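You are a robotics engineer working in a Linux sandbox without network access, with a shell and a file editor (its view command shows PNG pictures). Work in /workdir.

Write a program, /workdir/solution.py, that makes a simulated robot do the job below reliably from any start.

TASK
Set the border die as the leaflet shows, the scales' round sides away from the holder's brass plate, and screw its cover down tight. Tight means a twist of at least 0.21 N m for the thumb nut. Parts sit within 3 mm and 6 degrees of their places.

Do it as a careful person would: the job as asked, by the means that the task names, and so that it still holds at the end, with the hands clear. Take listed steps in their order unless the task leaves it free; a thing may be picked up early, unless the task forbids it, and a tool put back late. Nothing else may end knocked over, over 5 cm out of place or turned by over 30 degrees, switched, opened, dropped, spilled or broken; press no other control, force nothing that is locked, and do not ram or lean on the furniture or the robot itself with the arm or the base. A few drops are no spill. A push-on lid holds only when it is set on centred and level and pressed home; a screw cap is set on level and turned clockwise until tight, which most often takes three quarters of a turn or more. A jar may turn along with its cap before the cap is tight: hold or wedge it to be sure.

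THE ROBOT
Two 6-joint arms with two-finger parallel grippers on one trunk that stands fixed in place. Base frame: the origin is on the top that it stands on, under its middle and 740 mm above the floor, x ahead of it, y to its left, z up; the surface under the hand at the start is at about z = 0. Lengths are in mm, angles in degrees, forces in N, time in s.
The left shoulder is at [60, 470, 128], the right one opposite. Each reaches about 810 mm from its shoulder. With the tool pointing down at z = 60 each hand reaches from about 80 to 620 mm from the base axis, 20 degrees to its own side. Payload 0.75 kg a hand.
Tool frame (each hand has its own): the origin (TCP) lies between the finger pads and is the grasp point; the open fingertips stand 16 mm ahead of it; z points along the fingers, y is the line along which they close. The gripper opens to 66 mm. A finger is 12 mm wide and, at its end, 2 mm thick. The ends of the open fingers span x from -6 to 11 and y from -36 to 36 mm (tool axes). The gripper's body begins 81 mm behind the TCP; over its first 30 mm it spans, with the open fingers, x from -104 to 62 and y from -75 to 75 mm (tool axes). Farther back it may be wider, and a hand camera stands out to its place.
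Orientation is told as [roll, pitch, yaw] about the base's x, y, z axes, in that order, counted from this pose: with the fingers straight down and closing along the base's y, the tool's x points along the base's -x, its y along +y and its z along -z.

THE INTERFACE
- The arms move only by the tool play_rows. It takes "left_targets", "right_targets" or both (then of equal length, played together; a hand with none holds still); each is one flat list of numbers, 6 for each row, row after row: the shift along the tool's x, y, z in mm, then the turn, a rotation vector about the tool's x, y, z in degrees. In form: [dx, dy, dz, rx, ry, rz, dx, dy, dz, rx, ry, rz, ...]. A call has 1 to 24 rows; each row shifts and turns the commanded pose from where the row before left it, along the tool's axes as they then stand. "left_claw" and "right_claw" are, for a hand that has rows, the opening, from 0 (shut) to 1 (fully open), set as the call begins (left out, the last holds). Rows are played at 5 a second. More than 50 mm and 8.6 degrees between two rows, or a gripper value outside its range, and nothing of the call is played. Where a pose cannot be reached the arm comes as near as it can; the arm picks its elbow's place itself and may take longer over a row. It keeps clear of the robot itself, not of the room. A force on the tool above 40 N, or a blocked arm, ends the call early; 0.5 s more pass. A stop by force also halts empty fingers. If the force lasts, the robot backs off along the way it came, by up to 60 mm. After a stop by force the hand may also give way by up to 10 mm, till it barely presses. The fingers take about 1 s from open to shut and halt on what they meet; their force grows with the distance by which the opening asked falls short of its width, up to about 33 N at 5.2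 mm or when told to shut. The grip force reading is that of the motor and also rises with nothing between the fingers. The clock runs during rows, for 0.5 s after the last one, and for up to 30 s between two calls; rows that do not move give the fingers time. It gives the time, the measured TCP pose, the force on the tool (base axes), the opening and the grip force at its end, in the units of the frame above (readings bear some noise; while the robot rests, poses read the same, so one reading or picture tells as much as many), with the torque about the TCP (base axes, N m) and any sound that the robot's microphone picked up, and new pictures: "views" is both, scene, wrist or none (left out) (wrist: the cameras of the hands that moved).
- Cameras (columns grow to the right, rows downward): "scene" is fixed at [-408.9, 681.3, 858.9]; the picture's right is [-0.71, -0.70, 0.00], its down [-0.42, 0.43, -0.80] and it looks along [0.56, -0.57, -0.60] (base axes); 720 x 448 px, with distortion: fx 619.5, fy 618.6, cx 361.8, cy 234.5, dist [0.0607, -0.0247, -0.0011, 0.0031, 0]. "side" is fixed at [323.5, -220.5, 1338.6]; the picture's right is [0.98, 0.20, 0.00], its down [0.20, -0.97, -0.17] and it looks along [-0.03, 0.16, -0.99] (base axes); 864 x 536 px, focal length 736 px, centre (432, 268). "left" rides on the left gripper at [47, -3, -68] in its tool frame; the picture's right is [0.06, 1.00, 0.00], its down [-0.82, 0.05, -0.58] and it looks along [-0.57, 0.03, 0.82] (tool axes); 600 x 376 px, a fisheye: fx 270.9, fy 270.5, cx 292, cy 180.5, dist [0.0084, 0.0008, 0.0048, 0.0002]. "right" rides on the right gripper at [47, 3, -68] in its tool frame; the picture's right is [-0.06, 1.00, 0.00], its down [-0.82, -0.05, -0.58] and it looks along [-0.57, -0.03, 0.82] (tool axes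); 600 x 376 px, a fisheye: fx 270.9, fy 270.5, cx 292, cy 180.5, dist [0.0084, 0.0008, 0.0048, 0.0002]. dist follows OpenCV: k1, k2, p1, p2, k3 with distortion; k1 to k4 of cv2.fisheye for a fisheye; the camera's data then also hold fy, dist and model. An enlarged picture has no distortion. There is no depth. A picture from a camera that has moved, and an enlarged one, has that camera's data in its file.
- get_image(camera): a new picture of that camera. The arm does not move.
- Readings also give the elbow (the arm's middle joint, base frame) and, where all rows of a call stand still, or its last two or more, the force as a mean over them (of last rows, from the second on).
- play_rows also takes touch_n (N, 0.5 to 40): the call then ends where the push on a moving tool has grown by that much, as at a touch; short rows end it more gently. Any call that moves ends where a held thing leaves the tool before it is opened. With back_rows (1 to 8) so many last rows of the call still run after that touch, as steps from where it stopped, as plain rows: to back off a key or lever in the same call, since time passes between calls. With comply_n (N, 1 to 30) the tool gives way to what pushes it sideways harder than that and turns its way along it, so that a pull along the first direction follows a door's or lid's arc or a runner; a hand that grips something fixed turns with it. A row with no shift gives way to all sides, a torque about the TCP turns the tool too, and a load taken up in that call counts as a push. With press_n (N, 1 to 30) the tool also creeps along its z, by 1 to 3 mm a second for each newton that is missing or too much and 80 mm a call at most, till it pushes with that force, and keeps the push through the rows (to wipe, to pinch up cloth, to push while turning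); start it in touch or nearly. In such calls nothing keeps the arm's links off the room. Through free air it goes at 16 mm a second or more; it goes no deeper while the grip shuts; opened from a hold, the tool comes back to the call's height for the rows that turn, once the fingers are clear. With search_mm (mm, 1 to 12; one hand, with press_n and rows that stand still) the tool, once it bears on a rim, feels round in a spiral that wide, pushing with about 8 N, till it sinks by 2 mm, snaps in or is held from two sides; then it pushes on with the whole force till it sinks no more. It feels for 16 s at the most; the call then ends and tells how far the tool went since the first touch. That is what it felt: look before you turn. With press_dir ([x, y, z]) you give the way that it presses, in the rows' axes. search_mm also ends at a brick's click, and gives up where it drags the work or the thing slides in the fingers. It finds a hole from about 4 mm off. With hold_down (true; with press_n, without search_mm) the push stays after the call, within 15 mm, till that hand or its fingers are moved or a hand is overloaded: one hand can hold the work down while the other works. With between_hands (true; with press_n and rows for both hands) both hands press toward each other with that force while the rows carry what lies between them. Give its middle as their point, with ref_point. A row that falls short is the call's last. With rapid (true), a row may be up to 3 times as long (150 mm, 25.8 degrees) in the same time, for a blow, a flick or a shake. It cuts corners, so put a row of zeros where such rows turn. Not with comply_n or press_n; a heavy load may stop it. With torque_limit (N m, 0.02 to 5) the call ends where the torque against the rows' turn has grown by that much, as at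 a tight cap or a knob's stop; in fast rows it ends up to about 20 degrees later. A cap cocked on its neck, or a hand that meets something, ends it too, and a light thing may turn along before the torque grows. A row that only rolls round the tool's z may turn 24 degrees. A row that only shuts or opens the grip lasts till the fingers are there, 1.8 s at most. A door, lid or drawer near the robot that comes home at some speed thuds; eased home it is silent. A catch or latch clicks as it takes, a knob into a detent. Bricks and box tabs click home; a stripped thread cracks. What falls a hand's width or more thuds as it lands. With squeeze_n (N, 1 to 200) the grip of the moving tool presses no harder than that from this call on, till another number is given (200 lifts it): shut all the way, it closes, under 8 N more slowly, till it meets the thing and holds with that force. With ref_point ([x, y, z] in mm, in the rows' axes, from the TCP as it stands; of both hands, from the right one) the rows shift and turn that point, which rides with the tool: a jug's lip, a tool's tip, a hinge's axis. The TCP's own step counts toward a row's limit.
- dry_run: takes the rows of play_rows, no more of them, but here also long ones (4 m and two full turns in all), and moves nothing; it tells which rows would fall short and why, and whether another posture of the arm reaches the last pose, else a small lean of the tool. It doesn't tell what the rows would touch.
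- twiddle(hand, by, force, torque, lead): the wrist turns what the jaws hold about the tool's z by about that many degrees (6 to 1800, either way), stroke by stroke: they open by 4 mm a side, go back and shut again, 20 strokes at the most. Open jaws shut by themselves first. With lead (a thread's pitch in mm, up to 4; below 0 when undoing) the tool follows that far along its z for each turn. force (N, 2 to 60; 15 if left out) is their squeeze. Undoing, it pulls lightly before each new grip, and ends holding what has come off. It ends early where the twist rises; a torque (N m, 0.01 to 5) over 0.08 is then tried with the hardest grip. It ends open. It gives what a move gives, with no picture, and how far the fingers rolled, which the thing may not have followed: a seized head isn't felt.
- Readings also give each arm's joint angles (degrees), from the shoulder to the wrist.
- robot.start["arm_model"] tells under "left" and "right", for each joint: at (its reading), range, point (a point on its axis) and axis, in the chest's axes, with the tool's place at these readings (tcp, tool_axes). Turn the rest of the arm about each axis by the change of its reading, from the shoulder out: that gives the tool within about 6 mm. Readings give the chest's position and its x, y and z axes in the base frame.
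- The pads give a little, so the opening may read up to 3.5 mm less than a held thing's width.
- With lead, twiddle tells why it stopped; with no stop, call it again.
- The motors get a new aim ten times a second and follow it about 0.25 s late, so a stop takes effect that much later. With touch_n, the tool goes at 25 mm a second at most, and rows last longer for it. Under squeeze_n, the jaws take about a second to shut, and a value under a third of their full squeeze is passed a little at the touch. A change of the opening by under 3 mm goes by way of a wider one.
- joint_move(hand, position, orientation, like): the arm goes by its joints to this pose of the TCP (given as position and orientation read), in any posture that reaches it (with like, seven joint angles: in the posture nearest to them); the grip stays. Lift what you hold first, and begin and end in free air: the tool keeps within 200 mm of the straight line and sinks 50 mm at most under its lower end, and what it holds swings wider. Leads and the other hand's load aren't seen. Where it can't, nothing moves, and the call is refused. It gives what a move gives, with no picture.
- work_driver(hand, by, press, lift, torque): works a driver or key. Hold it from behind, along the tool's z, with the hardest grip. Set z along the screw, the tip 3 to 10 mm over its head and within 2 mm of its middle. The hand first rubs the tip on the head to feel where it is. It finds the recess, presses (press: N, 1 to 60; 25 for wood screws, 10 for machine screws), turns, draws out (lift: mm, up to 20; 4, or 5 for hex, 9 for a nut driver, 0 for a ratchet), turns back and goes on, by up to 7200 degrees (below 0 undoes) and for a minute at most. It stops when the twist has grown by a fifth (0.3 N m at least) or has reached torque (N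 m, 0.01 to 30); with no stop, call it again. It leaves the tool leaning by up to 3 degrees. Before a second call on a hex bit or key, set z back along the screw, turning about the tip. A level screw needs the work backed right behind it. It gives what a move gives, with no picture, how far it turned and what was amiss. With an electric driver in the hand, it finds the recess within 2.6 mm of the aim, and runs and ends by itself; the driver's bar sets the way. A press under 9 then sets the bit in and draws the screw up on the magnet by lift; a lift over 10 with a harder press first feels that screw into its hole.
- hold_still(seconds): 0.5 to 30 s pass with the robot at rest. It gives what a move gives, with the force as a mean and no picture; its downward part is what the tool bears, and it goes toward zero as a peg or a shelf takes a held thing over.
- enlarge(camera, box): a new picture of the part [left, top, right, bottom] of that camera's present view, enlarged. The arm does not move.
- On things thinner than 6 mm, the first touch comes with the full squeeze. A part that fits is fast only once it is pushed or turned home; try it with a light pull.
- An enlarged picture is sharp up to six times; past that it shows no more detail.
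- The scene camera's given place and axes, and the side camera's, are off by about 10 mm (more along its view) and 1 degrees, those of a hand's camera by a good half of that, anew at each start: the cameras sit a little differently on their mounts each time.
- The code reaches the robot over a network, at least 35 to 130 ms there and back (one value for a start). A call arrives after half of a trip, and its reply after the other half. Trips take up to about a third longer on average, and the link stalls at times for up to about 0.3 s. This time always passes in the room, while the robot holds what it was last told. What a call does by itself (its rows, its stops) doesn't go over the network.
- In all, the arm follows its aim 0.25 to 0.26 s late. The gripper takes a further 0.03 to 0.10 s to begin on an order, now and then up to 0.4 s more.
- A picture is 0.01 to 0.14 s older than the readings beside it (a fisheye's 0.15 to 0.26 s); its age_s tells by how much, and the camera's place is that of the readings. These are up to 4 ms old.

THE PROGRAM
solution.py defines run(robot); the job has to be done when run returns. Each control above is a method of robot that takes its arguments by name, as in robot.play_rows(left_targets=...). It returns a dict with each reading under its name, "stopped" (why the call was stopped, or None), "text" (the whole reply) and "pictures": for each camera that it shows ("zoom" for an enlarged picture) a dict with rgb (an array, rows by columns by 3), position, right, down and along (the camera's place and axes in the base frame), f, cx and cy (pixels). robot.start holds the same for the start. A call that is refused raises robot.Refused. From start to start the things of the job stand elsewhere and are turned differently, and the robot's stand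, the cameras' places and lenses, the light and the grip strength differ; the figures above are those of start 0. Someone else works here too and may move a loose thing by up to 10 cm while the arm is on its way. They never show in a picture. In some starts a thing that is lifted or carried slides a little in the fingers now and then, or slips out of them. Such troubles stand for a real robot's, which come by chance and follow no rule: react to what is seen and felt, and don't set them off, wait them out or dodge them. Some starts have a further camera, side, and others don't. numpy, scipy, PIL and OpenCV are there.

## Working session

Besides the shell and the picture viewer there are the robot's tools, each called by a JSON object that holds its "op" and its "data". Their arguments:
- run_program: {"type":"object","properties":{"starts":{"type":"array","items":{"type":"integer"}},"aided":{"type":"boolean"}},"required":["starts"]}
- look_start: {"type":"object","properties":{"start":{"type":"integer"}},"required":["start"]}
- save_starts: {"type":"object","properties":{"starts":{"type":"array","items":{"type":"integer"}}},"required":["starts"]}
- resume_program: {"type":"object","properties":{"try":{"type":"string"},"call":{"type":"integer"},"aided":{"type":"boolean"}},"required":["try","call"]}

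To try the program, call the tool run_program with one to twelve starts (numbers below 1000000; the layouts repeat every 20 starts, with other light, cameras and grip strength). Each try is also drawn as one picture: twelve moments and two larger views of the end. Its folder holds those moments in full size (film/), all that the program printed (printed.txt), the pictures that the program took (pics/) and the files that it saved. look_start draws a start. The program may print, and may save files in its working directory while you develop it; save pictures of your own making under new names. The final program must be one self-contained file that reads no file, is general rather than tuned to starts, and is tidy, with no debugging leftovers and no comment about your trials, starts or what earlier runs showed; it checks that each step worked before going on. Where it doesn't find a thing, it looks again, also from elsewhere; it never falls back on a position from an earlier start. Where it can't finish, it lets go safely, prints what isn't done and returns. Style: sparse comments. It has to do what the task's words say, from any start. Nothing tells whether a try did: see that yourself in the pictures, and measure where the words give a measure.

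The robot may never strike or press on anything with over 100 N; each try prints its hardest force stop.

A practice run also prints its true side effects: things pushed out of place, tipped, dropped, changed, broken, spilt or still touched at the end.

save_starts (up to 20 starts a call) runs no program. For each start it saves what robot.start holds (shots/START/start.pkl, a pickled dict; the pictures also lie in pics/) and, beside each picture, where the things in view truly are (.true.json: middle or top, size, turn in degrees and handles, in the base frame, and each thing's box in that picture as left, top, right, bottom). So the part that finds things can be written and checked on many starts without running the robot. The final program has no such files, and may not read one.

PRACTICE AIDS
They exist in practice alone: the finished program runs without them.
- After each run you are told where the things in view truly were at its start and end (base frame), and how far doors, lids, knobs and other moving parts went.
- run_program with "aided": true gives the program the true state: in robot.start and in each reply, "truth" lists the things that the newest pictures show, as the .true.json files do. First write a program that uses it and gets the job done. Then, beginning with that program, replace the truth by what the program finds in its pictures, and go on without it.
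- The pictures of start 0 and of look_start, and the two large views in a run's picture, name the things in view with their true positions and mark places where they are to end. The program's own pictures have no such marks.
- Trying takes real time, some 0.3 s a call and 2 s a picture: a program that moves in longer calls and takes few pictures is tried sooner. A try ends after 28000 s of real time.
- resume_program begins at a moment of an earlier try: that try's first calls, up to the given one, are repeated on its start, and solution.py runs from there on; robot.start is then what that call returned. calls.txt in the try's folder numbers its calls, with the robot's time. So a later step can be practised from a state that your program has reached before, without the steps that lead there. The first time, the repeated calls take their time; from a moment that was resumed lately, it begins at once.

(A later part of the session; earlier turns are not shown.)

```bash
cd /workdir && cat src/p1.py src/p2.py
```

```text
"""Sets the border die: six dies into the holder, the cover over them, both thumb nuts tight.

All measuring is done with the hand cameras, by fitting edge models of the parts to enlarged
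pictures. Views of the holder calibrate each arm. Lengths are in mm, angles in radians, and
poses are 4 x 4 matrices.
"""
from functools import cached_property

import cv2
import numpy as np
from numpy.linalg import inv, norm
from scipy.spatial.transform import Rotation

DEG = np.pi / 180
EX, EY, EZ = np.eye(3)
DOWN = np.diag([-1.0, 1.0, -1.0])

# The holder's frame: origin on the board under its middle, x away from the brass plate.
ORDER = ("red", "blue", "green", "yellow", "blue", "red")
POCKETS = (65.0, 39.0, 13.0, -13.0, -39.0, -65.0)
STUDS = (98.0, -98.0)
BOARD_TOP = 12.0
RIM, POCKET_FLOOR, STUD_TOP = 23.0, 10.0, 59.0
SHOULDER, DIE_TOP = 23.0, 46.0
COVER_TOP, NUT_TOP = 8.6, 26.0
NUT_SEAT = POCKET_FLOOR + SHOULDER + COVER_TOP
THREAD, PITCH = 7.0, 1.25  # a nut drops over its stud and then screws down this far

# Parts of a hand camera's picture to enlarge.
WIDE, MIDDLE, NEAR, WHOLE = (100, 0, 500, 150), (150, 0, 450, 188), (180, 0, 420, 190), (140, 60, 460, 340)


# ---------------------------------------------------------------- poses

def pose(p=(0, 0, 0), R=np.eye(3)):
    T = np.eye(4)
    T[:3, :3], T[:3, 3] = R, p
    return T


def rot(v):
    return cv2.Rodrigues(np.asarray(v, float))[0]


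def rotvec(R):
    return Rotation.from_matrix(R).as_rotvec()


def shift(x=0.0, y=0.0, z=0.0):
    return pose((x, y, z))


def turn(v):
    return pose(R=rot(v))


def twist(d):
    return pose(d[:3], rot(d[3:]))


def untwist(T):
    return np.r_[T[:3, 3], rotvec(T[:3, :3])]


def apply(T, X):
    return np.asarray(X, float) @ T[:3, :3].T + T[:3, 3]


def unit(v):
    return v / (norm(v, axis=-1, keepdims=True) + 1e-12)


def squared(R):
    U, _, V = np.linalg.svd(R)
    return U @ V


def tilt(T):
    return np.arccos(np.clip(T[2, 2], -1, 1))


def heading(T):
    return np.arctan2(T[1, 0] - T[0, 1], T[0, 0] + T[1, 1])


def spread(mm, deg):
    """Weights of a prior on a pose, from its standard deviations."""
    return np.diag(1 / np.r_[np.ones(3) * mm, np.ones(3) * deg * DEG] ** 2)


# ---------------------------------------------------------------- shapes

def rect(x0, x1, y0, y1):
    return np.array([[x0, y0], [x1, y0], [x1, y1], [x0, y1]], float)


def square(w, y=0.0):
    return rect(-w / 2, w / 2, y - w / 2, y + w / 2)


def circle(r, y=0.0, n=24):
    a = np.arange(n) * 2 * np.pi / n
    return np.c_[r * np.cos(a), y + r * np.sin(a)]


def corners(poly, *heights):
    return np.array([[x, y, z] for z in heights for x, y in poly])


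def solid(poly, z0, z1):
    """The planes (normal, offset) of a prism."""
    d = unit(np.roll(poly, -1, 0) - poly)
    n = np.c_[d[:, 1], -d[:, 0]]
    return np.r_[np.c_[n, np.zeros(len(n)), (n * poly).sum(1)], [[0, 0, 1, z1], [0, 0, -1, -z0]]]


def moved(planes, T):
    normals = planes[:, :3] @ T[:3, :3].T
    return np.c_[normals, planes[:, 3] + normals @ T[:3, 3]]


def hidden(solids, eye, X, grow):
    out = np.zeros(len(X), bool)
    for planes in solids:
        d = (X - eye) @ planes[:, :3].T
        t = (planes[:, 3] + grow - planes[:, :3] @ eye) / np.where(abs(d) < 1e-9, 1e-9, d)
        out |= np.where(d < 0, t, 0).max(1).clip(0) < np.where(d >= 0, t, 1).min(1).clip(None, 1)
    return out


class Shape:
    """Convex solids, and samples of their edges: point, tangent, two face normals, weight, outline only."""

    def __init__(self, step):
        self.step, self.rows, self.solids, self.points = step, [], [], np.zeros((0, 3))

    def edge(self, a, b, n1=EZ, n2=EZ, weight=1.0, outline=False):
        a, b = np.array(a, float), np.array(b, float)
        n = max(1, round(norm(b - a) / self.step))
        for t in (np.arange(n) + 0.5) / n:
            self.rows.append(np.r_[a + t * (b - a), unit(b - a), n1, n2, weight, outline])

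    def rim(self, poly, z, weight=1.0, facing=EZ):
        for a, b in zip(poly, np.roll(poly, -1, 0)):
            self.edge([*a, z], [*b, z], facing, facing, weight)
        return self

    def prism(self, poly, z0, z1, top=1.0, side=1.0, foot=1.0):
        planes = solid(poly, z0, z1)
        normals = planes[:-2, :3]
        for a, b, n, m in zip(poly, np.roll(poly, -1, 0), normals, np.roll(normals, 1, 0)):
            if top:
                self.edge([*a, z1], [*b, z1], n, EZ, top)
            if foot:
                self.edge([*a, z0], [*b, z0], n, -EZ, foot)
            if side:
                self.edge([*a, z0], [*a, z1], n, m, side, len(poly) > 8)
        self.solids.append(planes)
        self.points = np.r_[self.points, corners(poly, z0, z1)]
        return self

    @cached_property
    def table(self):
        return np.array(self.rows)

    @cached_property
    def middle(self):
        return (self.points.min(0) + self.points.max(0)) / 2

    @cached_property
    def radius(self):
        return norm(self.points - self.middle, axis=1).max()


def joined(things):
    """One shape made of several, each at its pose."""
    whole = Shape(0)
    for shape, T in things:
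        t = shape.table
        directions = (t[:, 3:12].reshape(-1, 3) @ T[:3, :3].T).reshape(-1, 9)
        whole.rows += list(np.c_[apply(T, t[:, :3]), directions, t[:, 12:]])
        whole.solids += [moved(planes, T) for planes in shape.solids]
        whole.points = np.r_[whole.points, apply(T, shape.points)]
    return whole


def lowest(shape, R):
    return (shape.points @ R[2]).min()


def holder_shape():
    s = Shape(4).prism(rect(-23.95, 23.95, -116, 116), 0.4, RIM - 0.1, foot=0.4)
    s.prism(rect(-25.3, -15, -40, 40), 1, 23.7, foot=0, side=0)
    for y in POCKETS:
        s.rim(square(20.86, y), RIM - 0.1)
    for y in STUDS:
        s.prism(circle(3.9, y, 16), RIM, STUD_TOP - 0.5, top=0.15, foot=0)
    return s


def cover_shape():
    s = Shape(4).prism(rect(-18.85, 18.85, -113.9, 113.9), 0.2, 8.8, foot=0.6)
    s.solids = [solid(bar * side, 0.2, 8.8) for side in (1, -1)
                for bar in (rect(8.8, 18.85, -114, 114), rect(-18.85, 18.85, 74.2, 114))]
    for side in (1, -1):
        s.rim(circle(4.8, STUDS[0] * side, 12), 8.8)
        s.edge([-18, 82.2 * side, 8.8], [18, 82.2 * side, 8.8])
        for z, weight in ((8.8, 1), (0.2, 0.6)):
            s.edge([8.8 * side, -74, z], [8.8 * side, 74, z], weight=weight)
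            s.edge([-8, 74.2 * side, z], [8, 74.2 * side, z], weight=6)
    return s


HEAD = corners(square(15.4), SHOULDER, 44.7)
FOOT = corners(square(19.5), 0.3, 22.7)
ARC = np.linspace(0, np.pi, 11)
EMBLEMS = {"red": np.c_[6.75 * np.cos(ARC), 11.1 * np.sin(ARC) - 5.3][:, ::-1] * [1, -1],
           "blue": circle(6.2, 0, 16), "yellow": circle(6.9, 0, 4), "green": circle(5.0, 0, 8)}


def die_shape(kind):
    """The scale's round side is along x."""
    s = Shape(2).prism(square(19.5), 0.3, 22.7, 0.5, 0.5, 0.5).prism(square(15.4), 22.7, 44.7)
    if kind == "green":
        return s.rim(circle(1, 0, 16) * np.tile([[6.9], [3.3]], (8, 1)), DIE_TOP, 0.6)
    s.prism(EMBLEMS[kind], 44.7, DIE_TOP, side=0, foot=0.4)
    if kind == "blue":
        s.rim(circle(3.75, 0, 10), DIE_TOP)
    return s


def paint_spots(kind):
    """Spots on a die's head: point, normal, and whether the white emblem is there."""
    spots = []
    for x, y in np.ndindex(13, 13):
        x, y = x - 6.0, y - 6.0
        inside = cv2.pointPolygonTest(EMBLEMS[kind].astype(np.float32), (x, y), True)
        inside = {"blue": min(inside, np.hypot(x, y) - 3.75), "green": inside - 1.2 * np.sign(inside) * min(
            abs(inside) / 1.2, 1)}.get(kind, inside)
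        if abs(inside) > 0.7:
            spots.append([x, y, DIE_TOP - 0.3, 0, 0, 1, inside > 0])
    for k, y, z in np.ndindex(4, 5, 7):
        R = rot(k * np.pi / 2 * EZ)
        spots.append([*R @ [7.7, 3 * y - 6, 27 + 2.5 * z], *R[:, 0], 0])
    return np.array(spots)


def nut_shape():
    s = Shape(2).prism(circle(14.8), 14.6, 25, top=0, side=0.7, foot=0.35).prism(circle(8.7), 0.3, 14.6, top=0)
    for a, b in zip(circle(14.15), np.roll(circle(14.15), -1, 0)):
        s.edge([*a, NUT_TOP], [*b, NUT_TOP], unit(np.r_[a + b, 0]))
    s.points = np.r_[s.points, corners(circle(14.15), NUT_TOP)]
    return s.rim(circle(4.25, 0, 14), 25.2, 2).rim(circle(4.5, 0, 14), 0.3, 2, -EZ)


def finger_outline(width, side):
    """What the hand's camera sees of one finger, from its root round the tip and back."""
    points = np.array([[-25.7, 6.6, -50], [-1.6, 0, 16.1], [8.4, 0, 16], [8.4, 1.6, 16], [12.6, 11.2, -5.3],
                       [19.5, 26, -40]])
    return (points + [0, width / 2 - 0.13, 0]) * [1, side, 1]


def finger_shape(width):
    s = Shape(1.5)
    for side in (-1, 1):
        points = finger_outline(width, side)[:5]
        points[0] += 0.3 * (points[1] - points[0])
            s.edge(a, b, -EZ, -EZ)
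    return s


def block(near, far, step):
    """Points that fill a tapering block, given by (x0, x1, y0, y1, z) of its two ends."""
    layers = np.linspace(near, far, int(abs(far[4] - near[4]) / step) + 2)
    return np.array([[x, y, z] for x0, x1, y0, y1, z in layers for x in np.linspace(x0, x1, int((x1 - x0) / step) + 2)
                     for y in np.linspace(y0, y1, int((y1 - y0) / step) + 2)])


FINGER_SECTIONS = (-1.6, 8.4, 0, 1.6, 16), (-9, 12.6, 0, 11.2, -5), (-22, 20, 4, 26, -40), (-30, 33, 6, 26, -58)
FINGER = np.concatenate([block(a, b, step) for a, b, step in zip(FINGER_SECTIONS, FINGER_SECTIONS[1:], (6, 11, 14))])
PALM = np.concatenate([block((*section, z0), (*section, z1), 17) for section, z0, z1 in (
    ((-36, 30, -78, 78), -81, -97), ((36, 66, -20, 20), -70, -103), ((-120, -40, -22, 22), -103, -153),
    ((-33, 33, -33, 33), -115, -250))])


def hand_points(width):
    finger = FINGER + [0, width / 2, 0]
    return np.r_[finger, finger * [1, -1, 1], PALM]


HOLDER = holder_shape()
SPOTS = {kind: paint_spots(kind) for kind in EMBLEMS}
SHAPES = {kind: die_shape(kind) for kind in EMBLEMS} | {
    "nut": nut_shape(), "cover": cover_shape(), "tumbler": Shape(3).prism(circle(24), 0, 58, side=0.3, foot=0)}


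# ---------------------------------------------------------------- pictures

HUES = {"red": (-2, 15, 0.45), "yellow": (52, 11, 0.58), "green": (130, 40, 0.23), "blue": (218, 26, 0.3)}


class View:
    """A pinhole picture. `pose` is the camera's; fits work on poses of parts in the camera's frame."""

    def __init__(self, rgb, f, centre, camera, free=None):
        self.rgb, self.f, self.centre, self.pose = rgb, f, np.array(centre, float), camera
        self.free = np.ones(rgb.shape[:2], np.uint8) if free is None else free

    @cached_property
    def tone(self):
        return cv2.GaussianBlur(np.log(self.rgb.astype(np.float32) + 25), (0, 0), 0.8)

    @cached_property
    def grain(self):
        """Each pixel's edge direction, doubled, with a length that saturates for a clear edge."""
        gx, gy = cv2.Sobel(self.tone, -1, 1, 0) / 8, cv2.Sobel(self.tone, -1, 0, 1) / 8
        xx, yy, xy = (gx * gx).sum(2), (gy * gy).sum(2), (gx * gy).sum(2)
        field = np.dstack([xx - yy, 2 * xy]) * (self.free / (xx + yy + 0.05 ** 2))[..., None]
        return cv2.GaussianBlur(field.astype(np.float32), (0, 0), 1.0)

    @cached_property
    def hsv(self):
        return cv2.cvtColor(cv2.GaussianBlur(self.rgb.astype(np.float32), (0, 0), 0.7) + 2, cv2.COLOR_RGB2HSV)

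    def pixel(self, X):
        return X[..., :2] / np.maximum(X[..., 2:], 1) * self.f + self.centre

    def project(self, X):
        return self.pixel(apply(inv(self.pose), X))

    def ray(self, u):
        d = (np.asarray(u, float) - self.centre) / self.f
        return unit(np.concatenate([d, np.ones(d.shape[:-1] + (1,))], -1) @ self.pose[:3, :3].T)

    def on_plane(self, u, z):
        d = self.ray(u)
        return self.pose[:3, 3] + d * (z - self.pose[2, 3]) / np.minimum(d[..., 2:], -0.05)

    def shows(self, u, margin=3):
        h, w = self.free.shape
        x, y = np.clip(u, 0, [w - 1, h - 1]).astype(int).T
        return (u > margin).all(-1) & (u < [w - 1 - margin, h - 1 - margin]).all(-1) & (self.free[y, x] > 0)

    def mask_fingers(self, mount, width):
        for side in (-1, 1):
            points = finger_outline(width, side)
            points = np.r_[points, [points[-1] + [0, 150 * side, 0], points[0] + [0, 150 * side, 0]]]
            outline = np.round(self.pixel(apply(inv(mount), points))).astype(np.int32)
            cv2.fillPoly(self.free, [outline], 0)
            cv2.polylines(self.free, [outline], True, 0, 9)

    def from_above(self, z, scale, half):
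        """The picture as a camera at the same place, looking straight down, would take it."""
        camera = pose(self.pose[:3, 3], DOWN)
        f, n = scale * (camera[2, 3] - z), int(2 * half * scale)
        K = np.array([[self.f, 0, self.centre[0]], [0, self.f, self.centre[1]], [0, 0, 1]])
        H = K @ self.pose[:3, :3].T @ DOWN @ inv([[f, 0, n / 2], [0, f, n / 2], [0, 0, 1]])
        rgb = cv2.GaussianBlur(self.rgb, (0, 0), max(0.3, 0.5 * self.f / f))
        rgb = cv2.warpPerspective(rgb, H, (n, n), flags=cv2.INTER_LINEAR | cv2.WARP_INVERSE_MAP)
        free = cv2.warpPerspective(self.free, H, (n, n), flags=cv2.INTER_NEAREST | cv2.WARP_INVERSE_MAP)
        free[np.tensordot(H[2, 1::-1], np.indices((n, n)), 1) + H[2, 2] < 0.1] = 0
        return View(rgb, f, (n / 2, n / 2), camera, cv2.erode(free, np.ones((7, 7))))

    def samples(self, shape, T, others=(), anywhere=False):
        t, eye = shape.table, inv(T)[:3, 3]
        first, second = (((eye - t[:, :3]) * t[:, k:k + 3]).sum(1) > 0 for k in (6, 9))
        t = t[np.where(t[:, 13] > 0, first != second, first | second)]
        X = apply(T, t[:, :3])
        t = t[(X[:, 2] > 20) & (anywhere | self.shows(self.pixel(X)))]
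        t = t[~hidden(shape.solids, eye, t[:, :3], -0.15)]
        for other, place in others:
            t = t[~hidden(other.solids, inv(place)[:3, 3], apply(inv(place) @ T, t[:, :3]), 0.8)]
        return t

    def lines(self, t, T):
        X = apply(T, t[:, :3])
        u = self.pixel(X)
        d = unit(self.pixel(X + 0.1 * t[:, 3:6] @ T[:3, :3].T) - u)
        return X, u, d, np.c_[-d[:, 1], d[:, 0]]

    def scores(self, t, T, span):
        """How well edge samples agree with the picture, for shifts of up to `span` pixels."""
        if len(t) < 10:
            return np.zeros((2 * span + 1, 2 * span + 1), np.float32)
        _, u, _, n = self.lines(t, T)
        u = np.round(u).astype(int)
        low, size = u.min(0), np.ptp(u, axis=0) + 1
        pattern = np.zeros((size[1], size[0], 2), np.float32)
        doubled = np.c_[n[:, 0] ** 2 - n[:, 1] ** 2, 2 * n[:, 0] * n[:, 1]]
        np.add.at(pattern, tuple((u - low).T[::-1]), doubled * t[:, 12:13] / t[:, 12].sum())
        move = np.array([[1, 0, span - low[0]], [0, 1, span - low[1]]], float)
        field = cv2.warpAffine(self.grain, move, tuple(size + 2 * span), flags=cv2.INTER_NEAREST)
        return cv2.matchTemplate(field, pattern, cv2.TM_CCORR)

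    def shifted(self, shape, T, pixels):
        return shift(*(pixels * apply(T, shape.table[:, :3].mean(0))[2] / self.f)) @ T

    def slide(self, shape, T, span, others=()):
        """The best score within `span` pixels, and the pose shifted there."""
        _, best, _, at = cv2.minMaxLoc(self.scores(self.samples(shape, T, others), T, span))
        return best, self.shifted(shape, T, np.array(at) - span)

    def match(self, t, T, reach):
        """For each sample, the offset to the nearest clear edge across it and that edge's strength."""
        X, u, d, n = self.lines(t, T)
        k = np.arange(-int(2.5 * reach) - 3, int(2.5 * reach) + 4.0)
        profile = sum(cv2.remap(self.tone, ((u + j * d)[:, None] + k[:, None] * n[:, None]).astype(np.float32),
                                None, cv2.INTER_LINEAR, borderMode=cv2.BORDER_REPLICATE) for j in (-2, 0, 2)) / 3
        g, k = norm(profile[:, 2:] - profile[:, :-2], axis=2), k[2:-2]
        a, b, c = g[:, :-2], g[:, 1:-1], g[:, 2:]
        strength = b ** 2 / (b ** 2 + 0.08 ** 2) * ((b >= a) & (b >= c))
        i = (strength * (1 + 0.25 * np.minimum(b, 1)) * np.exp(-0.5 * (k / (1.5 * reach)) ** 2)).argmax(1)
        a, b, c, strength = (v[np.arange(len(i)), i] for v in (a, b, c, strength))
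        return X, n, k[i] + np.clip(0.5 * (a - c) / np.minimum(a - 2 * b + c, -1e-6), -0.5, 0.5), strength

    def fit(self, shape, T, prior, reaches=(6, 4, 3, 2, 1.5, 1, 1), others=(), expected=None):
        """Returns the fitted pose, the share of edges that were found, and the fit's own weights."""
        expected = T if expected is None else expected
        quality, H = 0.0, np.zeros((6, 6))
        for reach in reaches:
            t = self.samples(shape, T, others)
            if len(t) < 12:
                return T, 0.0, np.zeros((6, 6))
            X, n, off, strength = self.match(t, T, reach)
            G = np.c_[n, -(n * X[:, :2]).sum(1) / X[:, 2]] * (self.f / X[:, 2:]) @ T[:3, :3]
            J = np.c_[G, np.cross(t[:, :3], G)]
            w = t[:, 12] * strength / (1 + (off / (0.7 * reach)) ** 2) / (4 * reach)
            H = (J.T * w) @ J
            T = T @ twist(np.linalg.solve(H + prior, J.T @ (w * off) + prior @ untwist(inv(T) @ expected)))
            length = t[:, 12] * norm(np.cross(unit(X), t[:, 3:6] @ T[:3, :3].T), axis=1)
            quality = length @ (strength * (abs(off) < 1.5)) / length.sum()
        return T, quality, H

    def in_sight(self, shape, T, others):
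        """The share of a shape's edges that nothing hides."""
        return len(self.samples(shape, T, others)) / (len(self.samples(shape, T, anywhere=True)) + 1)

    def colour(self, X):
        """The median colour at points given in the camera's frame."""
        u = self.pixel(X)
        x, y = np.round(u[self.shows(u, 1)]).astype(int).T
        return np.median(self.rgb[y, x], axis=0) + 1 if len(x) else np.ones(3)

    @cached_property
    def painted(self):
        h, s, v = cv2.split(self.hsv)
        return {kind: ((abs((h - hue + 180) % 360 - 180) < leeway) & (s > vivid) & (v > 28)) * self.free
                for kind, (hue, leeway, vivid) in HUES.items()}

    def patches(self, kind):
        """Convex outlines of the patches that have a die's colour."""
        mask = cv2.morphologyEx(self.painted[kind], cv2.MORPH_CLOSE, np.ones((3, 3)))
        outlines = cv2.findContours(cv2.medianBlur(mask, 3), cv2.RETR_EXTERNAL, cv2.CHAIN_APPROX_SIMPLE)[0]
        return [cv2.convexHull(c).astype(np.float32) for c in outlines if cv2.contourArea(c) > 40]

    def paint(self, kind, T, others=()):
        """How well the head's colour and the white emblem agree with a die's pose."""
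        spots, eye = SPOTS[kind], inv(T)[:3, 3]
        X = apply(T, spots[:, :3])
        weight = ((unit(eye - spots[:, :3]) * spots[:, 3:6]).sum(1) - 0.2).clip(0) * self.shows(self.pixel(X))
        weight *= ~hidden(SHAPES[kind].solids[:1], eye, spots[:, :3], 0.5)
        for other, place in others:
            weight *= ~hidden(other.solids, inv(place)[:3, 3], apply(inv(place), X), 0.8)
        x, y = np.round(self.pixel(X[weight > 0])).astype(int).T
        weight, white = weight[weight > 0], spots[weight > 0, 6] > 0
        right = (self.painted[kind][y, x] > 0) != white
        return np.prod([(weight[k] @ right[k] + prior) / (weight[k].sum() + prior + 1e-3)
                        for k, prior in ((white, 4), (~white, 0))])

    def spin(self, kind, T, others=()):
        """Of a red die's four quarter turns, the one that puts x along the scale's round side."""
        turns = [T @ turn(k * np.pi / 2 * EZ) for k in range(4 if kind == "red" else 1)]
        return max(turns, key=lambda T: self.paint(kind, T, others))

    def overlap(self, X, outline):
        hull = cv2.convexHull(self.pixel(X).astype(np.float32))
        common = cv2.intersectConvexConvex(hull, outline)[0]
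        return common / (cv2.contourArea(hull) + cv2.contourArea(outline) - common)

    def sweep(self, shape, z, turns, scale, tiles=1, peaks=1, count=3, near=None):
        """Poses (best first) at which the shape may rest on height z, turned in one of the given ways."""
        above, half = self.from_above(z + 20, scale, 330), 280 / tiles
        span, found = int(half * scale) + 2, []
        middles = above.pose[:2, 3] + (2 * np.array(list(np.ndindex(tiles, tiles))) + 1 - tiles) * half
        for middle in middles if near is None else [near[:2]]:
            for R in turns:
                T = inv(above.pose) @ pose([*middle, z - lowest(shape, R)], R)
                scores = above.scores(above.samples(shape, T, anywhere=True), T, span)
                for _ in range(peaks):
                    _, best, _, at = cv2.minMaxLoc(scores)
                    found.append((best, above.pose @ above.shifted(shape, T, np.array(at) - span)))
                    cv2.circle(scores, at, int(15 * scale), 0, -1)
        kept = []
        for best, T in sorted(found, key=lambda f: -f[0]):
            if best > 0.1 and len(kept) < count and sum(norm(T[:3, 3] - K[:3, 3]) < 25 for K in kept) < 3:
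                kept.append(T)
        return [inv(self.pose) @ T for T in kept]
```

```bash
cd /workdir && cat src/p3.py src/p4.py
```

```text
# ---------------------------------------------------------------- arms

class Trouble(Exception):
    """A step did not work; the caller may try it anew."""


class Arm:
    """One arm. Joint angles here are true ones: the readings plus the calibrated offsets."""

    JOINTS = [0, 1, 3, 4, 5, 6]
    RAISE = np.array([0, -1, 0, 0, 1, 0])

    def __init__(self, robot, name):
        self.robot, self.name, self.side = robot, name, 1 if name == "left" else -1
        start = robot.start
        model, chest = start["arm_model"][name], np.array(start["chest position"], float)
        self.zero, self.limits = (np.array(model[key])[self.JOINTS] * DEG for key in ("at", "range"))
        self.pivots = np.array(model["point"])[self.JOINTS] + chest
        self.axes = unit(np.array(model["axis"])[self.JOINTS])
        self.tool = pose(model["tcp"] + chest, squared(np.transpose(model["tool_axes"])))
        self.offset, self.sag, self.gains = np.zeros(6), np.zeros(6), np.ones(3)
        self.lag = np.array([0.3, 0.75, 0.3, 0.1, 0.2, 0.2]) * DEG  # how far friction holds a joint off its aim
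        self.note(start)
        self.aim, self.synced = self.read, False
        picture = start["pictures"][name]
        camera = pose(picture["position"], squared(np.transpose([picture[k] for k in ("right", "down", "along")])))
        self.mount = self.finger_mount = self.given_mount = inv(self.fk(self.read)) @ camera

    def chain(self, q):
        R, t, axes, pivots = np.eye(3), np.zeros(3), [], []
        for axis, pivot, angle in zip(self.axes, self.pivots, q - self.zero):
            axes.append(R @ axis)
            pivots.append(R @ pivot + t)
            R = R @ rot(axis * angle)
            t = pivots[-1] - R @ pivot
        return pose(t, R) @ self.tool, np.array(axes), np.array(pivots)

    def fk(self, q):
        return self.chain(q)[0]

    def solve(self, T, q):
        for _ in range(25):
            now, axes, pivots = self.chain(q)
            error = np.r_[T[:3, 3] - now[:3, 3], 200 * rotvec(T[:3, :3] @ now[:3, :3].T)]
            if abs(error).max() < 0.01:
                return q
            J = np.c_[np.cross(axes, now[:3, 3] - pivots), 200 * axes]
            step = np.linalg.solve(J @ J.T + 10 * np.eye(6), J @ error)
            q = q + step / max(1, abs(step).max() / 0.5)
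        return None

    def ik(self, T):
        """Joint angles for a pose, or None where it lies too near the arm's limits."""
        wrist = apply(T, [0, 0, -200]) - self.pivots[1]
        if norm(wrist) > 599:
            return None
        q = np.array([np.arctan2(-self.side * wrist[1], wrist[0]), 0.5, 1.1, 0, 1.5, 0])
        q[5] = rotvec(self.fk(q)[:3, :3].T @ T[:3, :3]) @ self.tool[:3, :3].T @ self.axes[5]
        q = self.solve(T, q)
        if q is None:
            return None
        q = (q + np.pi) % (2 * np.pi) - np.pi
        read = q - self.offset
        inside = (read > self.limits[:, 0] + 4 * DEG).all() and (read < self.limits[:, 1] - 4 * DEG).all()
        return q if inside and read[2] > 16 * DEG and read[4] > 12 * DEG else None

    def note(self, reply):
        self.reply = reply
        angles = Rotation.from_euler("xyz", reply[self.name + "_orientation"], degrees=True)
        guess = np.array(reply[self.name + "_joint angles"])[self.JOINTS] * DEG
        q = self.solve(pose(reply[self.name + "_position"], angles.as_matrix() @ DOWN), guess)
        self.read = guess if q is None else q
        self.width = reply[self.name + "_width"]
        return reply

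    @property
    def q(self):
        return self.read + self.offset

    @property
    def pose(self):
        return self.fk(self.q)

    def play(self, aims, claw=None, **options):
        """Plays the rows that take the commanded joints through `aims`; returns why it stopped, if it did."""
        for first in range(0, len(aims), 24):
            poses = [self.fk(q) for q in [self.aim, *aims[first:first + 24]]]
            rows = [untwist(inv(a) @ b) / [1, 1, 1, DEG, DEG, DEG] for a, b in zip(poses, poses[1:])]
            call = {self.name + "_targets": np.round(rows, 5).ravel().tolist(), **options}
            if claw is not None:
                call[self.name + "_claw"] = float(np.clip(claw / 66, 0, 1))
            self.note(self.robot.play_rows(**call))
            self.aim = aims[first:first + 24][-1]
            stopped = self.reply["stopped"]
            if stopped:
                self.aim, self.synced = self.read - self.sag, False
            if stopped and "left the tool" in stopped:
                raise Trouble("a part slipped out of the fingers")
            if stopped:
                return stopped
        return None

    def steps(self, path, mm):
        """Commanded joints, a row apart, along true joint angles; each joint is led by its lag."""
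        aims, last = [self.aim], self.q
        for q in path:
            lead = self.lag * np.tanh((q - last) / (0.2 * self.lag))
            start, goal, last = aims[-1], q - self.offset - self.sag + lead, q
            poses = [self.fk(start + (goal - start) * k / 6) for k in range(7)]
            d = np.array([untwist(inv(a) @ b) for a, b in zip(poses, poses[1:])])
            n = int(6 * max(norm(d[:, :3], axis=1).max() / mm, norm(d[:, 3:], axis=1).max() / (7.5 * DEG))) + 1
            aims += [start + (goal - start) * (k + 1) / n for k in range(n)]
        return aims[1:]

    def follow(self, path, mm=35, learn=0.5, **options):
        aims, rest = self.steps(path, mm), path[-1] - self.offset - self.sag
        stopped = self.play(aims + [aims[-1]] * 2 + [(aims[-1] + rest) / 2, rest, rest], **options)
        if not stopped:
            self.sag = self.sag + learn * (self.q - path[-1])
        return stopped

    def glide(self, goals, mm, learn=0.0, **options):
        """Goes through poses along straight lines."""
        path = [self.q]
        for start, goal in zip([self.pose, *goals], goals):
            d = untwist(inv(start) @ goal)
            n = int(max(norm(d[:3]) / 12, norm(d[3:]) / (6 * DEG))) + 1
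            for k in range(n):
                path.append(self.solve(start @ twist(d * (k + 1) / n), path[-1]))
                if path[-1] is None:
                    raise Trouble("a pose is out of reach")
        return self.follow(path[1:], mm, learn, **options)

    def settle(self, goal, across, along=2.0, point=(0, 0, 0), rounds=6):
        """Corrects the pose in free air until a point of the tool is near enough to its place."""
        for _ in range(rounds):
            error = apply(self.pose, point) - apply(goal, point)
            log("   settle", error, rotvec(self.pose[:3, :3] @ goal[:3, :3].T) / DEG)
            if norm(error[:2]) < across and abs(error[2]) < along and norm(untwist(inv(goal) @ self.pose)[3:]) < 0.5 * DEG:
                break
            self.glide([goal], 10, 0.5)

    def sync(self):
        """Gives the robot's aim outright, since a stop leaves it at a place that is not told."""
        T, like, self.synced = self.fk(self.aim), np.insert(self.aim, 2, 0) / DEG, True
        angles = Rotation.from_matrix(T[:3, :3] @ DOWN).as_euler("xyz", degrees=True)
        self.note(self.robot.joint_move(hand=self.name, position=T[:3, 3].tolist(), orientation=angles.tolist(),
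                                        like=like.tolist()))

    def measure_friction(self):
        self.sync()
        centre, behind = self.aim, []
        for sign in (1, -1, 1, -1):
            self.play([centre + sign * 1.8 * DEG * k for k in (0, 0.3, 0.55, 0.75, 0.9, 1, 1, 1)])
            behind.append(self.aim - self.read)
        self.sag = -np.mean(behind, axis=0)
        self.lag = (self.lag + 2 * np.clip([1, -1, 1, -1] @ np.array(behind) / 4, 0.1 * DEG, 1.6 * DEG)) / 3
        log("friction", self.name, np.array(behind) / DEG, self.sag / DEG, self.lag / DEG)

    def grip(self, width):
        self.play([self.aim] * 2, claw=width)

    def roll(self, angle, pace, **options):
        """Turns the last joint alone to an angle, by at most `pace` a row."""
        goal = np.r_[self.aim[:5], angle]
        return self.play(list(np.linspace(self.aim, goal, int(abs(angle - self.aim[5]) / pace) + 2)[1:]), **options)

    def raised(self, q, height):
        """The posture with the hand lifted by the shoulder."""
        q = q + self.RAISE * max(height, 0) / max(norm((self.fk(q)[:3, 3] - self.pivots[1])[:2]), 250)
        return np.clip(q, *(self.limits.T + self.offset + [[4 * DEG], [-4 * DEG]]))

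    def picture(self, box, masked=True):
        picture = self.robot.enlarge(camera=self.name, box=list(box))["pictures"]["zoom"]
        view = View((picture["rgb"] * self.gains).astype(np.uint8), picture["f"],
                    (picture["cx"] - 0.5, picture["cy"] - 0.5), self.pose @ self.mount)
        view.arm, view.read = self, self.read
        if masked:
            view.mask_fingers(self.mount, self.width)
        return view


def calibrate(arms, sightings, holder):
    """Fits the arms' joint offsets and camera mounts, and the holder's place, to sightings of the holder."""
    size = 12 * len(arms) + 4
    each = np.r_[np.array([1.2, 1.5, 1.5, 2.5, 2.0, 2.0]) * DEG, [0.5] * 3, [0.25 * DEG] * 3]
    prior = 1 / np.r_[np.tile(each, len(arms)), 300, 300, 0.7, 3] ** 2
    for round_ in range(4):
        now = np.concatenate([np.r_[a.offset, untwist(a.mount @ inv(a.finger_mount))] for a in arms]
                             + [[0, 0, holder[2, 3] - BOARD_TOP, 0]])
        H, g = np.diag(prior), -prior * now
        for arm, read, seen, weights in sightings:
            tool, axes, pivots = arm.chain(read + arm.offset)
            place = tool @ arm.mount @ seen
            error = untwist(inv(place) @ holder)
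            axes, pivots = np.r_[axes, tool[:3, :3].T], np.r_[pivots, [tool[:3, 3]] * 3]
            turns = np.c_[np.cross(axes, place[:3, 3] - pivots), axes]
            J, k = np.zeros((size, 6)), 12 * arms.index(arm)
            J[k:k + 6], J[k + 6:k + 9, :3], J[k + 9:k + 12] = turns[:6], tool[:3, :3].T, turns[6:]
            J[-4:-1, :3], J[-1, 5] = -np.eye(3), -1
            J = (J.reshape(size, 2, 3) @ place[:3, :3]).reshape(size, 6)
            W = inv(inv(weights / 4 + spread(30, 10)) + inv(spread(0.6, 0.15)))
            if round_ > 1:
                W /= 1 + error @ W @ error / 25
            H, g = H + J @ W @ J.T, g + J @ W @ error
        step = np.linalg.solve(H, g)
        for arm, d in zip(arms, step[:-4].reshape(-1, 12)):
            arm.offset, arm.mount = arm.offset + d[:6], twist(d[6:]) @ arm.mount
        holder = shift(*step[-4:-1]) @ holder @ turn(step[-1] * EZ)
    return holder


# ---------------------------------------------------------------- the scene

def rests(tilts, headings, rolls):
    return [rot(h * DEG * EZ) @ rot(t * DEG * EX) @ rot(r * DEG * EZ) for t in tilts for h in headings for r in rolls]


DIE_RESTS = (rests([0], range(0, 90, 10), [0]), rests([90], range(0, 360, 10), [0]),
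             rests([35, 58, 73, 107], range(0, 360, 15), [0, 30, 60]))
NUT_RESTS = rests([70, 90], range(0, 360, 20), [0]) + rests([180], [0], [0])
COUNTS = {"cover": 1, "red": 2, "blue": 2, "green": 1, "yellow": 1, "tumbler": 8, "nut": 2}
LEAST = {"cover": 0.6, "tumbler": 0.55, "nut": 0.6}
BOARD_COLOUR = np.array([1.0, 0.94, 0.68])


class Part:
    """A thing that was found. `place` is its pose in the holder's frame once it has been set."""

    def __init__(self, kind, where, quality):
        self.kind, self.shape, self.quality, self.place = kind, SHAPES[kind], quality, None
        R = where[:3, :3]
        if tilt(where) < (3 if kind == "cover" else 8) * DEG:
            R = rot(heading(where) * EZ * (kind != "nut"))
        elif kind == "nut":
            across = unit(np.cross(EZ + 0.01 * EX, R[:, 2]))
            R = np.c_[across, np.cross(R[:, 2], across), R[:, 2]]
        self.pose = pose(apply(where, self.shape.middle) - R @ self.shape.middle, R)

    @property
    def middle(self):
        return apply(self.pose, self.shape.middle)


def level(T):
    return pose(T[:3, 3], rot(heading(T) * EZ))


def reaches(scale):
    return np.maximum(np.array([2, 1.5, 1, 0.7, 0.5, 0.3]) * scale, 1)


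def looks_like(view, kind, T):
    """Brass for the cover and a tumbler's rim, bare steel for a nut."""
    if kind == "nut":
        red, _, blue = view.colour(apply(T, corners(circle(8, 0, 12), 17, 24)))
        return 0.55 < blue / red < 1.2
    bars = np.linspace(rect(-14, 14, -100, 100)[:2], rect(-14, 14, -100, 100)[:1:-1], 15).reshape(-1, 2)
    red, _, blue = view.colour(apply(T, corners(bars, COVER_TOP) if kind == "cover" else corners(circle(23), 58)))
    return blue / red < 0.56


class Scene:
    def __init__(self):
        self.holder, self.board, self.parts, self.ghosts = None, None, [], []
        self.fixed = [solid(square(4000), -100, 0), solid(circle(60, 0, 8), 0, 900)]

    def move_holder(self, T):
        self.holder = T
        for part in self.parts:
            if part.place is not None:
                part.pose = T @ part.place

    def assembly(self):
        return joined([(HOLDER, np.eye(4))] + [(p.shape, p.place) for p in self.parts if p.place is not None])

    def occluders(self, view, point, kind):
        """The things near a point, as they lie in a camera's frame, but for a part of this kind right there."""
        if kind == "holder":
            things = [(p.shape, p.pose) for p in self.parts if p.place is None]
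        else:
            things = [(p.shape, p.pose) for p in self.parts if p.kind != kind or norm(p.middle - point) > 45]
            things.append((HOLDER, self.holder))
        return [(shape, inv(view.pose) @ T) for shape, T in things
                if norm(apply(T, shape.middle) - point) < shape.radius + (170 if kind in ("holder", "cover") else 70)]

    def obstacles(self, without=None):
        things = [(p.shape, p.pose) for p in self.parts if p is not without]
        things += [] if self.holder is None else [(HOLDER, self.holder)]
        return self.fixed + [moved(planes, T) for shape, T in things for planes in shape.solids]

    def floor(self, point):
        return BOARD_TOP if self.outside_board(point) < 0 else 0.0

    def outside_board(self, point):
        return (self.board[:-2, :2] @ point[:2] - self.board[:-2, 3]).max()

    def supports(self, point):
        outside, local = self.outside_board(point), abs(apply(inv(self.holder), point))
        heights = [0.0] * int(outside > -25) + [BOARD_TOP] * int(outside < 25)
        return heights + [BOARD_TOP + POCKET_FLOOR, BOARD_TOP + RIM] * int(local[0] < 35 and local[1] < 125)

    def inside_holder(self, point):
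        return (abs(apply(inv(self.holder), point)) < [33, 125, RIM + 3]).all()

    def plausible(self, view, point):
        """Whether a loose part can be seen there, and not just one that is drawn on the leaflet."""
        return (40 < point[0] < 600 and abs(point[1]) < 650 and norm(point - view.pose[:3, 3]) < 420
                and not hidden(self.fixed[3:], view.pose[:3, 3], point + np.outer([-25, 0, 25], EY), -8).any())

    def track_holder(self, view, span, prior):
        """The holder's pose in the camera's frame and the fit's weights, if it is near its known place."""
        shape, others = self.assembly(), self.occluders(view, self.holder[:3, 3], "holder")
        expected = inv(view.pose) @ self.holder
        T, quality, weights = view.fit(shape, view.slide(shape, expected, span, others)[1], prior, others=others,
                                       expected=expected)
        log("  track", quality)
        return (T, weights) if quality > 0.55 else None

    def search_holder(self, view):
        fits, shape = [], self.assembly()
        for guess in view.sweep(shape, BOARD_TOP, rests([0], range(0, 180, 3), [0]), 0.6):
            for flip in (0, np.pi):
                T, quality, weights = view.fit(shape, guess @ turn(flip * EZ), spread(20, 5), (8, 6, 6, 4, 3, 2, 1.5, 1, 1))
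                plate, plain = (view.colour(apply(T, corners(rect(x - 1, x + 1, -25, 25), RIM))) for x in (-22, 22))
                turned = self.holder is not None and (view.pose @ T)[:3, 0] @ self.holder[:3, 0] < 0.7
                if not turned and (self.holder is not None or plate[0] / plate[2] > 1.15 * plain[0] / plain[2]):
                    fits.append((quality, T, weights))
        quality, T, weights = max(fits, key=lambda f: f[0], default=(0, None, None))
        log("  search holder", quality)
        return (T, weights) if quality > 0.55 else None

    def sits(self, view, part):
        """Whether a part is seen at its place, and not above it or turned otherwise."""
        expected, others = inv(view.pose) @ part.pose, self.occluders(view, part.middle, part.kind)
        fits = []
        for height in (0, 3.5, 7, 13):
            start = expected @ shift(z=height)
            T, quality, _ = view.fit(part.shape, view.slide(part.shape, start, 4, others)[1], spread([0.7, 0.7, 3], 1.5),
                                     others=others, expected=start)
            fits.append((quality - height / 150, T))
        quality, T = max(fits, key=lambda f: f[0])
        if part.kind in HUES:
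            T = view.spin(part.kind, T, others)
            quality = np.sqrt(max(quality, 0) * view.paint(part.kind, T, others))
        error = untwist(inv(expected) @ T)
        log("SITS", part.kind, quality, error / [1, 1, 1, DEG, DEG, DEG], view.in_sight(part.shape, T, others))
        return quality > 0.5 and norm(error[:3]) < 2.8 and norm(error[3:]) < 5 * DEG

    def map_out(self, views):
        """Finds the board and the leaflet's foot in a mosaic of the views."""
        X = np.stack(np.meshgrid(np.arange(60, 620, 2.0), np.arange(-520, 520, 2.0), 5, indexing="ij"), -1)[:, :, 0]
        votes = np.zeros((3, *X.shape[:2]))
        for view in views:
            u = view.project(X)
            h, s, v = cv2.split(cv2.remap(view.hsv, u.astype(np.float32), None, cv2.INTER_NEAREST))
            weight = view.shows(u.reshape(-1, 2)).reshape(h.shape) / norm(X - view.pose[:3, 3], axis=2) ** 6
            board = (abs(h - 52) < 13) & (s > 0.2) & (s < 0.52)
            paper = (s < 0.17) & (v > 0.8 * np.median(v[board & (weight > 0)] if board.any() else v))
            votes += weight * np.array([board, paper, ~board & ~paper])
        board, paper = (cv2.morphologyEx((votes[k] > 0.5 * votes.sum(0)).astype(np.uint8), cv2.MORPH_OPEN,
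                                         np.ones(size)) for k, size in ((0, (11, 11)), (1, (2, 5))))
        outlines = cv2.findContours(board, cv2.RETR_EXTERNAL, cv2.CHAIN_APPROX_SIMPLE)[0]
        if not outlines:
            raise Trouble("the work board was not found")
        box = cv2.boxPoints(cv2.minAreaRect(max(outlines, key=cv2.contourArea)))[::-1, ::-1] * 2 + X[0, 0, :2]
        self.board = solid(box, -50, BOARD_TOP)
        self.board[:4, 3] += 4
        self.fixed = self.fixed[:2] + [self.board]
        paper[X[..., 0] < box[:, 0].max() - 20] = 0
        columns = np.flatnonzero(paper.any(0))
        foot = X[paper.argmax(0)[columns], columns, :2]
        log("board", box.ravel())
        if len(foot) > 60:
            lines = [(slope, x) for slope in np.arange(-0.25, 0.25, 0.01) for x in np.arange(400, 600, 2)]
            slope, x = max(lines, key=lambda line: (abs(foot @ [1, -line[0]] - line[1]) < 3).sum())
            foot = foot[abs(foot @ [1, -slope] - x) < 4]
            foot = max(np.split(foot, np.flatnonzero(np.diff(foot[:, 1]) > 60) + 1), key=len)
            (slope, x), ends = np.polyfit(foot[:, 1], foot[:, 0], 1), np.percentile(foot[:, 1], [1, 99]) + [-12, 12]
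            stand = np.array([[-0.892, 0, 0.452, 3], [1, 0, 0, 250], [0, 1, 0, ends[1]], [0, -1, 0, -ends[0]],
                              [0, 0, 1, 275]])
            self.fixed.append(moved(stand, pose([x, 0, 5], rot(-slope * EZ))))
            log("leaflet", x, slope / DEG, ends)

    def find_dies(self, view, kind, near):
        shape, centre = SHAPES[kind], HEAD.mean(0)
        for outline in view.patches(kind):
            moments = cv2.moments(outline)
            u = np.array([moments["m10"], moments["m01"]]) / moments["m00"]
            point, eye = view.on_plane(u, 28), view.pose[:3, 3]
            if near is not None and (ray := view.ray(u))[2] > -0.8:
                point = eye + ray * ((near - eye) @ ray)
            scale = view.f / apply(inv(view.pose), point)[2]
            heads = np.array([apply(p.pose, centre) for p in self.parts if p.place is not None and p.kind == kind])
            if not (110 < moments["m00"] / scale ** 2 < 1300 and self.plausible(view, point)
                    and (near is None or norm(point - near) < 70)
                    and (norm(view.project(heads.reshape(-1, 3)) - u, axis=1) > 10 * scale).all()):
                continue
            fits, others = [], self.occluders(view, point, kind)
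            for group, bonus, count in zip(DIE_RESTS, (0.05, 0.03, 0), (8, 16, 40)):
                guesses = [inv(view.pose) @ pose(view.on_plane(u, z - lowest(shape, R) + R[2] @ centre) - R @ centre, R)
                           for R in group for z in self.supports(point)]
                guesses.sort(key=lambda T: -view.overlap(apply(T, HEAD), outline))
                slid = [view.slide(shape, T, int(2.5 * scale) + 1, others) for T in guesses[:count]]
                slid.sort(key=lambda s: -s[0] * view.paint(kind, s[1], others))
                for _, T in slid[:3]:
                    T, quality, _ = view.fit(shape, view.spin(kind, T), spread(3, [3, 3, 6]), reaches(scale), others)
                    T = view.spin(kind, T, others)
                    agreement = view.paint(kind, T, others) * min(1, view.overlap(apply(T, HEAD), outline) + 0.2)
                    fits.append((np.sqrt(quality * agreement * min(1, 1.5 * view.in_sight(shape, T, others))) + bonus, T))
                if max(f[0] for f in fits) > 0.9:
                    break
            quality, T = max(fits, key=lambda f: f[0])
            yield Part(kind, view.pose @ T, quality)

    def find_plain(self, view, kind, near, thorough):
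        """Nuts, tumblers and the cover, which are told by their outlines."""
        shape = SHAPES[kind]
        if kind == "cover":
            guesses = view.sweep(shape, BOARD_TOP + 8, rests([0], range(0, 180, 3), [0]), 0.6)
        elif kind == "tumbler":
            guesses = view.sweep(shape, 0, [np.eye(3)], 0.7, 3, 3, 10)
        else:
            guesses = view.sweep(shape, 6, [np.eye(3)], 1.0, 4, 2, 8, near)
            if thorough:
                guesses += view.sweep(shape, 6, NUT_RESTS, 1.0, 4, 1, 21, near)
        for guess in guesses:
            point = apply(view.pose @ guess, shape.middle)
            if not self.plausible(view, point) or near is not None and norm(point - near) > 70:
                continue
            R, scale = (view.pose @ guess)[:3, :3], view.f / apply(guess, shape.middle)[2]
            fits, others = [], self.occluders(view, point, kind)
            for z in self.supports(point)[:3] + [BOARD_TOP + 8] * (kind == "cover"):
                middle = view.on_plane(view.project(point), z - lowest(shape, R) + R[2] @ shape.middle)
                _, T = view.slide(shape, inv(view.pose) @ pose(middle - R @ shape.middle, R), int(3 * scale), others)
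                fits.append(view.fit(shape, T, spread(3, [3, 3, 6]), reaches(scale), others)[:2])
            T, quality = max(fits, key=lambda f: f[1])
            if looks_like(view, kind, T) and not self.inside_holder(apply(view.pose @ T, shape.middle)):
                yield Part(kind, view.pose @ T, quality * min(1, 1.4 * view.in_sight(shape, T, others)))

    def find(self, view, kind, near=None, thorough=True):
        found = self.find_dies(view, kind, near) if kind in HUES else self.find_plain(view, kind, near, thorough)
        return sorted(found, key=lambda p: -p.quality)

    def confirm(self, part, views):
        """A part's quality over all the views that should show it."""
        scores = [0.8 * part.quality]
        for view in views:
            T, others = inv(view.pose) @ part.pose, self.occluders(view, part.middle, part.kind)
            if self.plausible(view, part.middle) and view.in_sight(part.shape, T, others) > 0.7:
                scale = view.f / apply(T, part.shape.middle)[2]
                _, T = view.slide(part.shape, T, int(6 * scale), others)
                scores.append(view.fit(part.shape, T, spread(3, 3), reaches(scale)[2:], others)[1])
        return np.mean(scores)

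    def take_stock(self, views):
        """Replaces the loose parts with what the views show; returns the kinds of which one is missing."""
        self.parts, missing = [p for p in self.parts if p.place is not None], []
        for kind, count in COUNTS.items():
            for thorough in (False, True):
                need = count - sum(p.kind == kind for p in self.parts)
                if need == 0 or thorough and kind != "nut":
                    continue
                found = [p for view in views for p in self.find(view, kind, None, thorough) if p.quality > 0.5]
                for part in found * (kind not in HUES):
                    part.quality = self.confirm(part, views)
                for part in sorted(found, key=lambda p: -p.quality):
                    taken = [p.middle for p in self.parts if p.kind != "cover" or kind == "cover"]
                    taken += [point for k, point in self.ghosts if k == kind]
                    if need and part.quality > LEAST.get(kind, 0.7) - 0.12 * thorough and all(
                            norm(point - part.middle) > (20 if kind in HUES else 26) for point in taken):
                        self.parts.append(part)
                        need -= 1
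                        log("found", kind, part.quality, part.middle, tilt(part.pose) / DEG, heading(part.pose) / DEG)
            if kind != "tumbler" and sum(p.kind == kind for p in self.parts) < count:
                missing.append(kind)
        return missing
```

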